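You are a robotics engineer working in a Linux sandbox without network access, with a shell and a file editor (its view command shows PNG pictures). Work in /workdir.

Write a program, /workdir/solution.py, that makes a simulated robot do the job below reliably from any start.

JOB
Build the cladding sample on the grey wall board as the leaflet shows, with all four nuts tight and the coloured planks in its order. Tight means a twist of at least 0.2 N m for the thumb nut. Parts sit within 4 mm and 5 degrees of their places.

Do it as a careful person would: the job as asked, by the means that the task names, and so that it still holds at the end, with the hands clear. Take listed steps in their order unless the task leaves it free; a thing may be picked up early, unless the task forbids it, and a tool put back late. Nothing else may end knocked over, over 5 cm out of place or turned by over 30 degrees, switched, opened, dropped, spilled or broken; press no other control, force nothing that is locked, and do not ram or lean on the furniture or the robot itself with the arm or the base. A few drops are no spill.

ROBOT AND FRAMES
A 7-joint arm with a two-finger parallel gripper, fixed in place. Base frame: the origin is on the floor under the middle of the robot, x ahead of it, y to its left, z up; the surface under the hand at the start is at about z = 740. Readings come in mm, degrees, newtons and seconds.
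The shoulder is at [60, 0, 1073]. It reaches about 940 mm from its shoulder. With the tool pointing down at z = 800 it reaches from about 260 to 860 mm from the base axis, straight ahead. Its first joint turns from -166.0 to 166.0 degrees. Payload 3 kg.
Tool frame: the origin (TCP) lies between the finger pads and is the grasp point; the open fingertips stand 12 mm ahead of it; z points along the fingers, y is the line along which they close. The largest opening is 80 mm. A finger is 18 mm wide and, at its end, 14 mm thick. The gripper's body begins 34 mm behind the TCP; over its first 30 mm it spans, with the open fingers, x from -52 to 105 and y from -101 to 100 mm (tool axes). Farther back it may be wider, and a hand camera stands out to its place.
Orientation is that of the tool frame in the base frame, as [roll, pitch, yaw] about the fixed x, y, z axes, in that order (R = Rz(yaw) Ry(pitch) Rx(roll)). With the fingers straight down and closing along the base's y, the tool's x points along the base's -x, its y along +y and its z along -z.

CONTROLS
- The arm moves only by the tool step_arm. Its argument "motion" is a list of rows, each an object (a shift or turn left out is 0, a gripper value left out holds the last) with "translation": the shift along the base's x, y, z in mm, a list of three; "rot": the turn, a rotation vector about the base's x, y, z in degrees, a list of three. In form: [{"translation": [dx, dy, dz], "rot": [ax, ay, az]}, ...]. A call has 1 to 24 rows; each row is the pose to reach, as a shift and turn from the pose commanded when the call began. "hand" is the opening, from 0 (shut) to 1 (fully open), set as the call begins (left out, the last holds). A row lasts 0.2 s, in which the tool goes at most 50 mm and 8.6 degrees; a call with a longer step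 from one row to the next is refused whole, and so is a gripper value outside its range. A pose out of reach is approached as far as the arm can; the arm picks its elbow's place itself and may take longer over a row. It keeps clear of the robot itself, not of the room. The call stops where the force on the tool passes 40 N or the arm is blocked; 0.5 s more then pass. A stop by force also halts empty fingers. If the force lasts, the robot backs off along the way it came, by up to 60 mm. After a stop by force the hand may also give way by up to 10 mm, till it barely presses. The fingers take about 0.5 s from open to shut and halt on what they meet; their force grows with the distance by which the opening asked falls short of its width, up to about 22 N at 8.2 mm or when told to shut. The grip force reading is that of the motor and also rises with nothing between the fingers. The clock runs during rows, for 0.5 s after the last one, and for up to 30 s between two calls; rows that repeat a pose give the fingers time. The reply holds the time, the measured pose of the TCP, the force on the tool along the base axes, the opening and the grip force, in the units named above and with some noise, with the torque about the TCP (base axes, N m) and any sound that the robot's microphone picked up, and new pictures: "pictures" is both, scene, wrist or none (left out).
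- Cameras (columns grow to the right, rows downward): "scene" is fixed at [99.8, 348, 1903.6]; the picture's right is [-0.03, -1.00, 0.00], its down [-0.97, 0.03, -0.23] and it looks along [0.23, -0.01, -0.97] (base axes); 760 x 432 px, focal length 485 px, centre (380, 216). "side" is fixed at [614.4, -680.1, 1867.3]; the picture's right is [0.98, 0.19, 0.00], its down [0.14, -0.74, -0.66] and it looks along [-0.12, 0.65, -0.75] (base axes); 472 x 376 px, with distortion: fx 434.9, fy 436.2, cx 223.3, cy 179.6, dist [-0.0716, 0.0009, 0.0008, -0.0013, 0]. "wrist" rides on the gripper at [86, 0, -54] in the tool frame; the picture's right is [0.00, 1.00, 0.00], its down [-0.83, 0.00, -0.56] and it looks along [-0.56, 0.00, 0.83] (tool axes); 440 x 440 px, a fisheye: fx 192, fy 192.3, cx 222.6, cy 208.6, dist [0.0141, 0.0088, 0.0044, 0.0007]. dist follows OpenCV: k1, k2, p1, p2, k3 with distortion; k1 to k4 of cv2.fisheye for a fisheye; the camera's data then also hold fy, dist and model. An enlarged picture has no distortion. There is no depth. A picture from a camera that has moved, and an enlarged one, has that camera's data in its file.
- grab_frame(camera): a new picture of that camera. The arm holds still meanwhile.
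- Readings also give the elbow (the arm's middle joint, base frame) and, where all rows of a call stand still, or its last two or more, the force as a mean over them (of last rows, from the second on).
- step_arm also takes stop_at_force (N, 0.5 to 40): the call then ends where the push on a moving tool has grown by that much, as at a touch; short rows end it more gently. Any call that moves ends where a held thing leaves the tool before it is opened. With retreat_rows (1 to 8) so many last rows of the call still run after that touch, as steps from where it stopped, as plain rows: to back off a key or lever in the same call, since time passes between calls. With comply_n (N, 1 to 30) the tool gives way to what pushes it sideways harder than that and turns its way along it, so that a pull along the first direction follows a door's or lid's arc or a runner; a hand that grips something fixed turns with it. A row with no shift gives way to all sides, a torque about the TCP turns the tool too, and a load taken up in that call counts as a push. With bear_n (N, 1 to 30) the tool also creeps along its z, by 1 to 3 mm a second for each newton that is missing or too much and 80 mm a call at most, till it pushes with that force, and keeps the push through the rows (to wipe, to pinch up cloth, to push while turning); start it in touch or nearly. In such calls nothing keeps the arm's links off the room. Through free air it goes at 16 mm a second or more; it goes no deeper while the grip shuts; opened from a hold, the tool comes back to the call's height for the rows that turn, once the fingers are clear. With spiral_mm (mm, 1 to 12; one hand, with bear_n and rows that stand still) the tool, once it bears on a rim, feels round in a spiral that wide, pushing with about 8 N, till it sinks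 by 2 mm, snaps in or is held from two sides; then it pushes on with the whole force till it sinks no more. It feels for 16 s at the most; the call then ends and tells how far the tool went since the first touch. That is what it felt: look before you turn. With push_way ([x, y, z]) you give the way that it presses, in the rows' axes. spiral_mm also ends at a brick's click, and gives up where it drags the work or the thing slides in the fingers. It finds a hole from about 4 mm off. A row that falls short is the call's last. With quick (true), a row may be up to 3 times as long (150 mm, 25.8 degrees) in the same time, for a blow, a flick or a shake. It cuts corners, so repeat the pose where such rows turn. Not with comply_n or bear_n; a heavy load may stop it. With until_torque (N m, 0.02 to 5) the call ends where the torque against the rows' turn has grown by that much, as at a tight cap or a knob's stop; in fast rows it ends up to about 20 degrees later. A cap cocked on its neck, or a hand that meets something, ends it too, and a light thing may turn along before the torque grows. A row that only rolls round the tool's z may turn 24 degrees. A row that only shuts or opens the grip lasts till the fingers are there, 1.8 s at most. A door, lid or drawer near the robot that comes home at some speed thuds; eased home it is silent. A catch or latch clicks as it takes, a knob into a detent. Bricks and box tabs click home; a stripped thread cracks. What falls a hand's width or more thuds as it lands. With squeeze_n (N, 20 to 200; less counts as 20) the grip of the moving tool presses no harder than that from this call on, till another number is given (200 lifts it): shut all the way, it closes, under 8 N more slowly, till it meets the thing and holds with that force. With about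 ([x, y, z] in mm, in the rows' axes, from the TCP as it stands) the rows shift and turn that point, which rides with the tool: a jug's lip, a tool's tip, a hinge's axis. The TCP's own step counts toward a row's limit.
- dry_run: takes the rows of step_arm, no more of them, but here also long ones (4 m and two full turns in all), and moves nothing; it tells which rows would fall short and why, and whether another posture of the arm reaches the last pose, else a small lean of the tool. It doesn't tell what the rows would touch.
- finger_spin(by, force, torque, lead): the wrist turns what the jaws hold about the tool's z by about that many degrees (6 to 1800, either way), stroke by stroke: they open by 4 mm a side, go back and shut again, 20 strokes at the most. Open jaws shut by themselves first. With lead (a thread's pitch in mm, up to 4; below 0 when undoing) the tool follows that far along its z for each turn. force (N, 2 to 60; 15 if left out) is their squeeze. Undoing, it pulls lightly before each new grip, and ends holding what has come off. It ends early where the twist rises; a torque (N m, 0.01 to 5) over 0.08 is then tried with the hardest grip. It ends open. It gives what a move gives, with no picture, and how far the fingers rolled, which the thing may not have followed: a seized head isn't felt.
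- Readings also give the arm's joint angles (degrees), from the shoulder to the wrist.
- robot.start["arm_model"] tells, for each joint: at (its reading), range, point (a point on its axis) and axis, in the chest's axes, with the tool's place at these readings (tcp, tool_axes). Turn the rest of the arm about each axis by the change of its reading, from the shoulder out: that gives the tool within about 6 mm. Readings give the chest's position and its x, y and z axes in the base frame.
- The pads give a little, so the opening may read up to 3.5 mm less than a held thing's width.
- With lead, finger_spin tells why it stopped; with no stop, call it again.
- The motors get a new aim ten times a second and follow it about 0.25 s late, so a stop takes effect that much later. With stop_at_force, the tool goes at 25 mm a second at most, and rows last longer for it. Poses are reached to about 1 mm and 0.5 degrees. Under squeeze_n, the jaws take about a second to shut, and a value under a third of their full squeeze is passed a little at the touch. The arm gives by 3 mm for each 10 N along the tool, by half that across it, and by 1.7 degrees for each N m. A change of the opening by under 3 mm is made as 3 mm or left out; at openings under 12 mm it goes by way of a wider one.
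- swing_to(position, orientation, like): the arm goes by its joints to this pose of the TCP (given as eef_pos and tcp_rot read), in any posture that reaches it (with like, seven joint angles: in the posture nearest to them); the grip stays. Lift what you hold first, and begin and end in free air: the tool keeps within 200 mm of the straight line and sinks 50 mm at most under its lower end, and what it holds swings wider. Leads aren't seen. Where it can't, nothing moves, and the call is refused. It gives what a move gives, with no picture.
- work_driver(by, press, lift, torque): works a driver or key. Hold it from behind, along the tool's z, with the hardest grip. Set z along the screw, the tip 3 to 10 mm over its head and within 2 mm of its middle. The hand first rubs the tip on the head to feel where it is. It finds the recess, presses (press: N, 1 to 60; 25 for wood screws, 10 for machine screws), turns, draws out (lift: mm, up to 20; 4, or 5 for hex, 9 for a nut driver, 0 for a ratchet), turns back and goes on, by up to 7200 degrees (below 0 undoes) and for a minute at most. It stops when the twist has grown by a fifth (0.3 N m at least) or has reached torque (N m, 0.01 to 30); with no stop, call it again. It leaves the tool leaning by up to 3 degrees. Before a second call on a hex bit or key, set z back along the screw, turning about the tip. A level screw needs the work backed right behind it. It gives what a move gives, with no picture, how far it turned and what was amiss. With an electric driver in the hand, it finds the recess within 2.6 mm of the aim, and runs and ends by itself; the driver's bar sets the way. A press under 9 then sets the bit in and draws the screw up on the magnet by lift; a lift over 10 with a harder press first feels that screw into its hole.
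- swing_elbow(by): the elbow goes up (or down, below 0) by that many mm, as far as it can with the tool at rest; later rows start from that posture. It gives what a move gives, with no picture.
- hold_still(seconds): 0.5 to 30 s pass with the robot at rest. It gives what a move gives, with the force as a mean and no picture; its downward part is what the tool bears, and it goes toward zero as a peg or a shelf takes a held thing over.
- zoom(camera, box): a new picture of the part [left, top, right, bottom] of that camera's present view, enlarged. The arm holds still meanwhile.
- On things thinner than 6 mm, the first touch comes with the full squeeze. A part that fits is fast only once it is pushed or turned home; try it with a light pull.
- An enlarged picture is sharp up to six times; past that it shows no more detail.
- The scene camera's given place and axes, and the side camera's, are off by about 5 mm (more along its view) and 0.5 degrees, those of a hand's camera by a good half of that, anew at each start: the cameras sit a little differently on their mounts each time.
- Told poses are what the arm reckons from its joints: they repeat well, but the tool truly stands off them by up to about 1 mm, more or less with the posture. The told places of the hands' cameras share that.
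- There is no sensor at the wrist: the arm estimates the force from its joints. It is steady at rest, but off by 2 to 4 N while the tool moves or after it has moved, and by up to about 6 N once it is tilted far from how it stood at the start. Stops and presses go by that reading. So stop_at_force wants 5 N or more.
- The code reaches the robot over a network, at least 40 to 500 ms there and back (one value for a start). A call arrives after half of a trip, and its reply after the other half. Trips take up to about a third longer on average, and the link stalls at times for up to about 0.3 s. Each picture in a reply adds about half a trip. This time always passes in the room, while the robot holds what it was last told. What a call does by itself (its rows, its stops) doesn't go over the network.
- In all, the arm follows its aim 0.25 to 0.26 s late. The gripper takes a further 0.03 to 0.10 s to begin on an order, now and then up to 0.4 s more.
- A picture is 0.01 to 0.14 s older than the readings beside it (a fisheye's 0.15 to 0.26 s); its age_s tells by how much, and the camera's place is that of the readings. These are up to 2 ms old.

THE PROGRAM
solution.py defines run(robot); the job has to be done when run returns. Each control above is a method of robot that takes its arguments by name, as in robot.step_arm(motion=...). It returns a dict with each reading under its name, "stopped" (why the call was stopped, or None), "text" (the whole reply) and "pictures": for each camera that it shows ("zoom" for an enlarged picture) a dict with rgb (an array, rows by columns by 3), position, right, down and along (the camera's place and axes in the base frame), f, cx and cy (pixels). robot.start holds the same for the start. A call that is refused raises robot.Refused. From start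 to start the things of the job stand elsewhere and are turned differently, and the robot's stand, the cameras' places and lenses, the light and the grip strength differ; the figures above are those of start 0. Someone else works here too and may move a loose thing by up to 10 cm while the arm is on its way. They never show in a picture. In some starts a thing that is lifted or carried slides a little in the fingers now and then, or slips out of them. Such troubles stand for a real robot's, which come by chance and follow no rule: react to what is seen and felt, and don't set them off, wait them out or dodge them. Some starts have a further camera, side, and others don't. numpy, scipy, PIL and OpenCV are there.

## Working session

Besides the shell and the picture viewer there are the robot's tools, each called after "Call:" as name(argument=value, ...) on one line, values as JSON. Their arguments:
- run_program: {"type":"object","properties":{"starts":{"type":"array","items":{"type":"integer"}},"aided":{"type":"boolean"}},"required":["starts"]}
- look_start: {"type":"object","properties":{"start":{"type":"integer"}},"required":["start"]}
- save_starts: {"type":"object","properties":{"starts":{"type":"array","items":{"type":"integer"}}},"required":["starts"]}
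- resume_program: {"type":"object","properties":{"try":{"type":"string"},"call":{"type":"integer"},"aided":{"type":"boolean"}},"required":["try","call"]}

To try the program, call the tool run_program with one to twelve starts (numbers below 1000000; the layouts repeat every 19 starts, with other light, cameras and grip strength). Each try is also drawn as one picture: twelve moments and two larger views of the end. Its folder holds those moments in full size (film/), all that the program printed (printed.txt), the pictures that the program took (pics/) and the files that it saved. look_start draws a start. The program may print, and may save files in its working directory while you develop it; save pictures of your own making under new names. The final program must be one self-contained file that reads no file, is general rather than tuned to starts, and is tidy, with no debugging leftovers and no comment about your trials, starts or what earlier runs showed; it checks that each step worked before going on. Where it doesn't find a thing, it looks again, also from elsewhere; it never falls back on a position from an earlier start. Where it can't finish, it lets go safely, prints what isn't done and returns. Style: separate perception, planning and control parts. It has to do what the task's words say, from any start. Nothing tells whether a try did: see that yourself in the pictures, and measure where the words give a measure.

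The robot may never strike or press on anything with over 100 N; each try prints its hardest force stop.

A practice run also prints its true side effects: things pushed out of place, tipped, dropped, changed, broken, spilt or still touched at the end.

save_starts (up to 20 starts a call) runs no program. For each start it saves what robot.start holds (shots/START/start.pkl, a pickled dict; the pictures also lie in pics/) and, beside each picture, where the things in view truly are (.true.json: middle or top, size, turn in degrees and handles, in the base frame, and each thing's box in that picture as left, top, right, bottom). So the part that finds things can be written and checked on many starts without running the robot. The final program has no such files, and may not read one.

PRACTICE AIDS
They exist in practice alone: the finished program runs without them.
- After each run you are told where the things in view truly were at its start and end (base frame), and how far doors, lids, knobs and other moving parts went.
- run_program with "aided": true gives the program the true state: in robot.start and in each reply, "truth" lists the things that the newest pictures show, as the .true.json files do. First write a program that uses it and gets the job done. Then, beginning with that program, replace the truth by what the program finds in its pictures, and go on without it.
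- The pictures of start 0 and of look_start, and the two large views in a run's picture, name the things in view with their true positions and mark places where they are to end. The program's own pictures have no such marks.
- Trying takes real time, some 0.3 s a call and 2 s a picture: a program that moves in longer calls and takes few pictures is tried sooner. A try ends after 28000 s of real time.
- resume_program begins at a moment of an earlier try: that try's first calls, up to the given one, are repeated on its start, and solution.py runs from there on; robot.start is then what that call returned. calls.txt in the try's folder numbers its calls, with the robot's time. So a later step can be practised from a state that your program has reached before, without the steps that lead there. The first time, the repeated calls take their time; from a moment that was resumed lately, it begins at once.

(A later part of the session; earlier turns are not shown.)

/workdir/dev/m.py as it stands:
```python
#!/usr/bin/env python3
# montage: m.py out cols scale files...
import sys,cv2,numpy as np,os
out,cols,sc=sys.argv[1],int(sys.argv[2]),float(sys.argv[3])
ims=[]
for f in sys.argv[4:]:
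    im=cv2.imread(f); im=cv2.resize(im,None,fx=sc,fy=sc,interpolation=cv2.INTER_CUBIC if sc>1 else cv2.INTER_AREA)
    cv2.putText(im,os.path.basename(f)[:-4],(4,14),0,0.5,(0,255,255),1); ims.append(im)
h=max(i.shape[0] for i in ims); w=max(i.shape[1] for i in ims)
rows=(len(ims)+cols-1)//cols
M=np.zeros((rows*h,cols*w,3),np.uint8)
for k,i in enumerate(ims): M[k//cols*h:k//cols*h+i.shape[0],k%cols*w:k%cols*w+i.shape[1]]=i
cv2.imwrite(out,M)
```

View /workdir/pics/a.png

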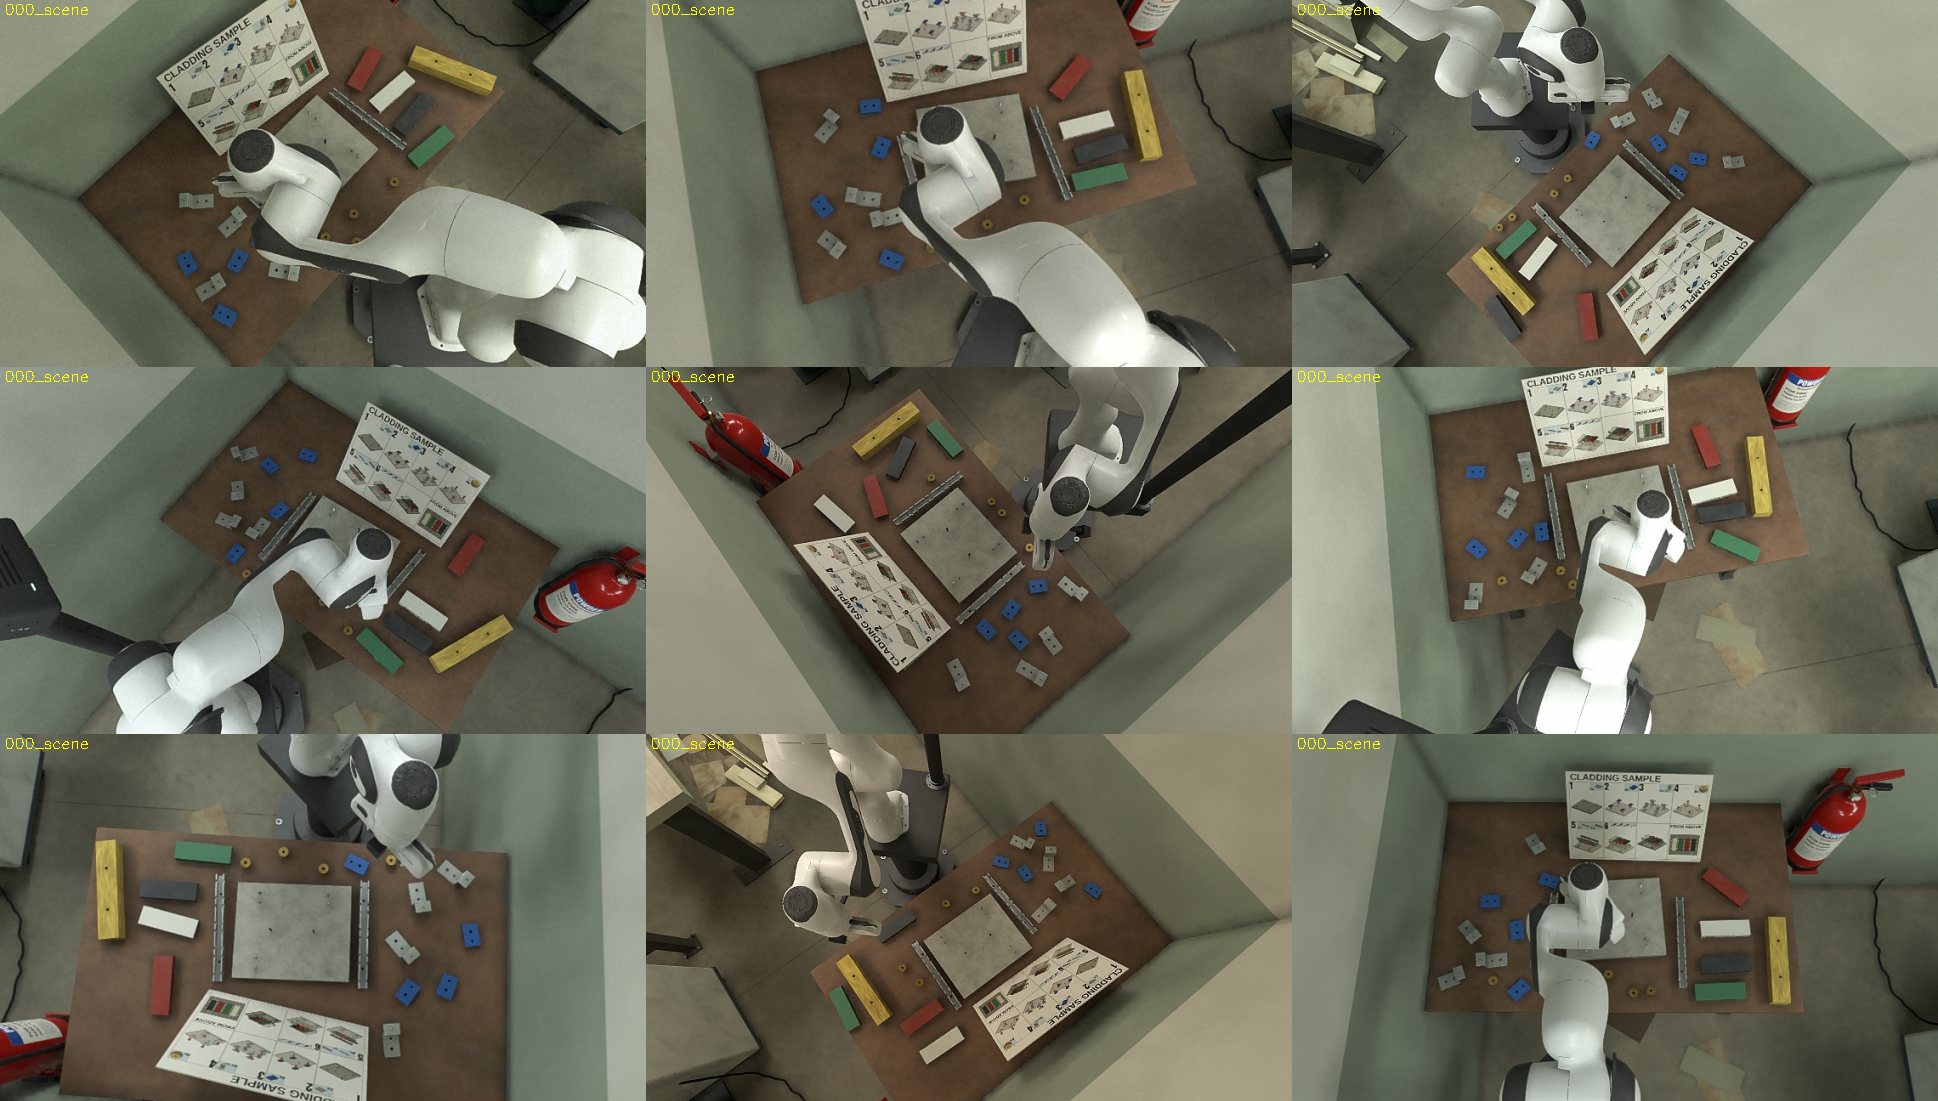

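View /workdir/pics/b.png

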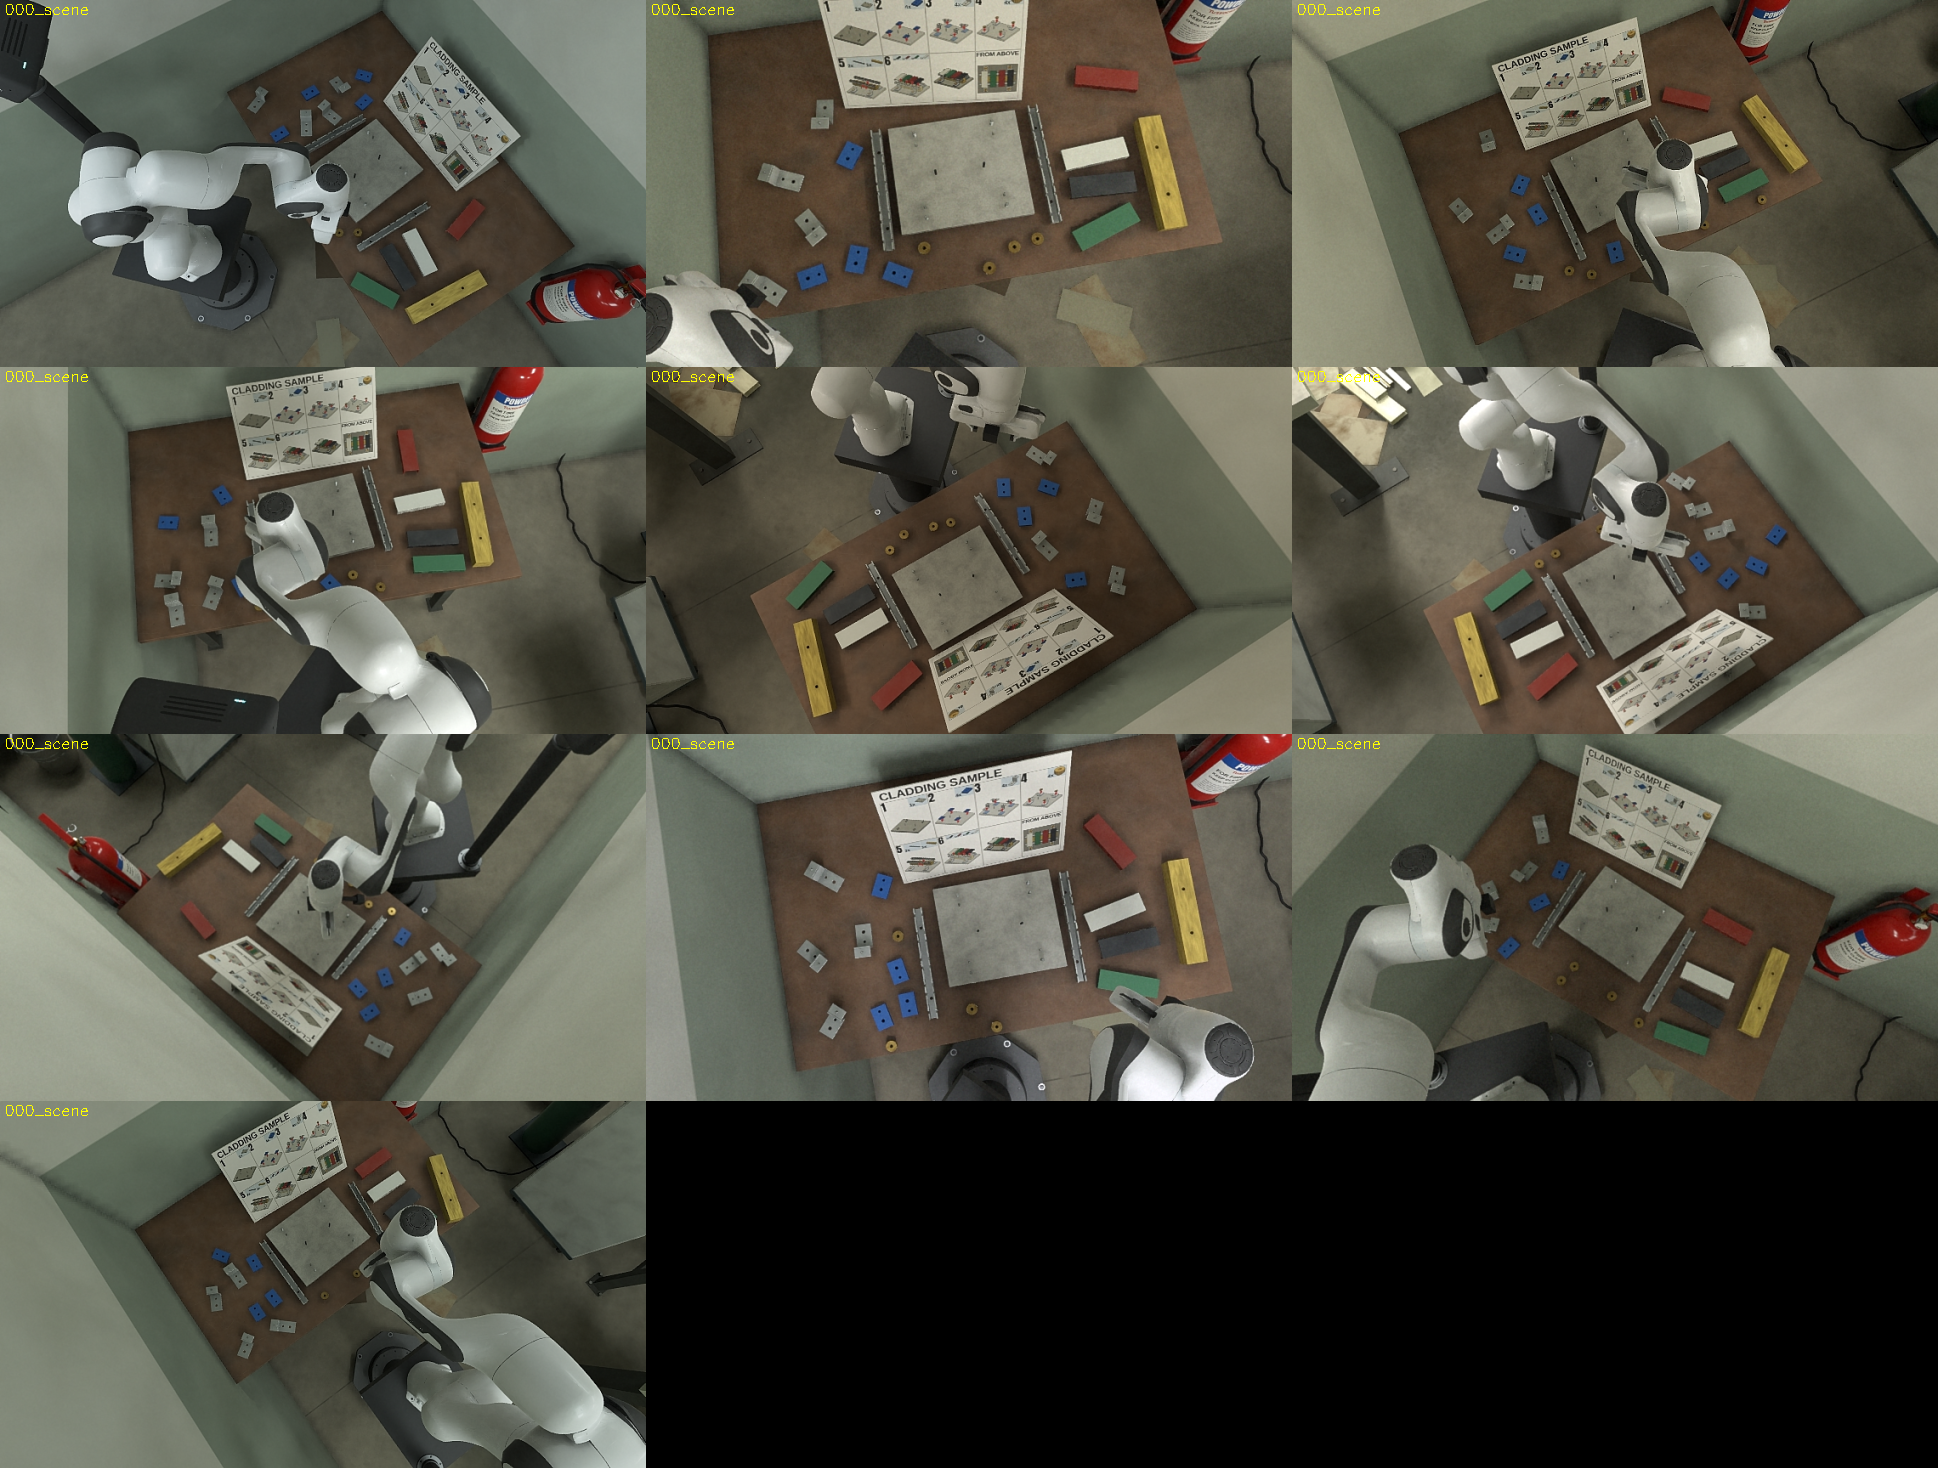

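```bash
cd /workdir/runs/007_start16; python3 ../../dev/m.py ../../pics/a.png 4 1 my_nut_45_130.png my_nut_45_20.png my_stud_45_130.png my_stud_135_20.png my_brk_42_130.png my_brk_132_130.png my_pad_55_130.png my_railm_44_130.png my_raile_44_130.png my_planke_56_130.png my_slab_-47_130.png my_calz0.png; cd /workdir; python3 - <<'E'
import pickle,numpy as np
from scipy.spatial.transform import Rotation as Ro
for i in range(19):
    s=pickle.load(open(f'shots/{i}/start.pkl','rb')); w=s['pictures']['wrist']; R=Ro.from_euler('xyz',s['tcp_rot'],degrees=True).as_matrix()
    print(i,np.round(s['eef_pos']),np.round(s['tcp_rot']),np.round(R.T@(w['position']-np.array(s['eef_pos'])),1),np.round(R.T@w['along'],2),w['f'],w['cx'],w['cy'],w['rgb'].shape[:2],np.round(s['joint angles']))
print({k:v for k,v in s.items() if k not in('pictures','text')})
print({k:v for k,v in w.items() if k!='rgb'})
E
```

```text
0 [ 286.  448. 1057.] [-180.    0. -180.] [ 85.4  -1.  -54.4] [-0.56 -0.    0.83] 192.0 222.6 208.6 (440, 440) [ 62.  -7.   2. 129.   0.  58.  63.]
1 [303. 425. 989.] [-180.    0.  180.] [ 84.9   0.6 -54.5] [-0.56  0.    0.83] 192.0 222.6 208.6 (440, 440) [ 59.  -4.   2. 136.   0.  48.  60.]
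2 [ 202.  325. 1074.] [-180.    0. -180.] [ 86.2  -1.7 -54.6] [-0.56 -0.    0.83] 192.0 222.6 208.6 (440, 440) [ 66. -35.   0. 152.   0.  63.  66.]
3 [ 445.  233. 1065.] [-180.    0. -180.] [ 85.5  -1.1 -54.6] [-0.56  0.    0.83] 192.0 222.6 208.6 (440, 440) [ 31. -16.   0. 137.   0.  59.  31.]
4 [ 218.  414. 1010.] [-180.   -0. -180.] [ 87.2  -0.9 -54.5] [-0.56 -0.    0.83] 192.0 222.6 208.6 (440, 440) [ 68. -13.   1. 143.   0.  50.  69.]
5 [470. 121. 986.] [ 180.    0. -180.] [ 87.3   0.2 -54.3] [-0.56 -0.    0.83] 192.0 222.6 208.6 (440, 440) [ 16. -14.   1. 148.   0.  46.  16.]
6 [ 176.  370. 1017.] [-180.   -0.  180.] [ 85.4  -0.9 -54.6] [-0.56  0.    0.83] 192.0 222.6 208.6 (440, 440) [ 71. -24.   1. 152.   1.  52.  72.]
7 [ 505.   52. 1012.] [-180.    0.  180.] [ 87.5  -0.3 -54.6] [-0.56 -0.    0.83] 192.0 222.6 208.6 (440, 440) [  5. -13.   1. 142.   0.  50.   6.]
8 [433. 355. 987.] [180.   0. 180.] [ 87.1  -0.7 -54.4] [-0.56 -0.    0.83] 192.0 222.6 208.6 (440, 440) [ 43.   1.   1. 131.   0.  48.  44.]
9 [456. 166. 985.] [-180.    0.  180.] [ 85.8  -0.7 -54.4] [-0.56  0.    0.83] 192.0 222.6 208.6 (440, 440) [ 22. -13.   0. 147.   0.  46.  23.]
10 [  50.  438. 1017.] [180.   0. 180.] [ 85.9   0.8 -54.6] [-0.56 -0.    0.83] 192.0 222.6 208.6 (440, 440) [ 61. -17.  30. 143.  11.  52.  83.]
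11 [ 424.  212. 1013.] [-180.    0.  180.] [ 86.6   1.7 -54.6] [-0.56 -0.    0.83] 192.0 222.6 208.6 (440, 440) [ 30. -18.   0. 147.   0.  51.  30.]
12 [ 228.  368. 1018.] [180.   0. 180.] [ 86.2  -1.1 -54.8] [-0.56 -0.    0.83] 192.0 222.6 208.6 (440, 440) [ 64. -21.   1. 149.   1.  52.  65.]
13 [ 125.  366. 1058.] [180.   0. 180.] [ 86.9   0.8 -54.4] [-0.56 -0.    0.83] 192.0 222.6 208.6 (440, 440) [ 78. -31.   1. 151.   1.  60.  79.]
14 [ 339.  445. 1059.] [180.   0. 180.] [ 87.1  -0.1 -54.8] [-0.56  0.    0.83] 192.0 222.6 208.6 (440, 440) [ 58.  -3.   0. 124.   0.  59.  58.]
15 [ 392.  398. 1021.] [180.  -0. 180.] [ 85.5  -1.3 -54.6] [-0.56  0.    0.83] 192.0 222.6 208.6 (440, 440) [ 49.  -2.   1. 128.   0.  53.  50.]
16 [ 513.   11. 1011.] [-180.    0. -180.] [ 85.5   1.3 -54.7] [-0.56 -0.    0.83] 192.0 222.6 208.6 (440, 440) [  1. -12.   0. 141.   0.  50.   2.]
17 [ 126.  435. 1077.] [-180.    0.  180.] [ 87.1  -0.8 -54.4] [-0.56 -0.    0.83] 192.0 222.6 208.6 (440, 440) [ 77. -19.   4. 138.   2.  61.  80.]
18 [ 479.  -81. 1027.] [-180.    0. -180.] [ 85.8  -0.8 -54.7] [-0.56 -0.    0.83] 192.0 222.6 208.6 (440, 440) [ -6. -18.  -5. 145.  -2.  53. -10.]
{'stopped': None, 'time': 0.0, 'eef_pos': [478.6, -80.6, 1027.3], 'tcp_rot': [-180.0, 0.0, -179.9], 'contact_force': [0.0, 0.0, 0.0], 'torque': [0.0, 0.0, 0.0], 'gripper_width': 79.9, 'gripper_force': 0.1, 'joint angles': [-6.2, -17.9, -4.6, 144.7, -1.7, 53.1, -9.6], 'elbow': [41.0, -3.7, 1399.0], 'chest position': [-0.0, 0.1, 1073.0], 'chest axes': [[1.0, 0.0, 0.0], [0.0, 1.0, 0.0], [0.0, 0.0, 1.0]], 'arm_model': {'at': [-6.23, -17.9, -4.57, 144.74, -1.74, 53.09, -9.59], 'range': [[-164.0, 164.0], [-99.0, 99.0], [-164.0, 164.0], [6.0, 174.0], [-164.0, 164.0], [-33.0, 179.0], [-209.0, 119.0]], 'point': [[60.0, 0.0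, 0.0], [60.0, 0.0, 0.0], [-36.6, 10.5, 300.7], [40.5, -4.5, 326.0], [391.8, -66.0, 161.5], [391.8, -66.0, 161.5], [478.7, -80.5, 54.5]], 'axis': [[0.0, 0.0, 1.0], [0.1085, 0.9941, 0.0], [-0.3055, 0.0333, 0.9516], [0.1834, 0.9827, 0.0245], [0.7888, -0.1323, -0.6002], [0.1655, 0.9862, 0.0002], [0.0004, 0.0001, -1.0]], 'slides': [False, False, False, False, False, False, False], 'tcp': [478.7, -80.5, -45.5], 'tool_axes': [[-1.0, -0.001, -0.0004], [-0.001, 1.0, 0.0001], [0.0004, 0.0001, -1.0]]}}
{'position': array([ 392.8,  -81.5, 1082. ]), 'right': array([-0.0014,  1.    ,  0.    ]), 'down': array([0.8266, 0.0012, 0.5628]), 'along': array([ 0.5628,  0.0009, -0.8266]), 'f': 192.0, 'cx': 222.6, 'cy': 208.6, 'fy': 192.3, 'dist': array([0.0141, 0.0088, 0.0044, 0.0007]), 'model': 'fisheye', 'age_s': 0.217}
```

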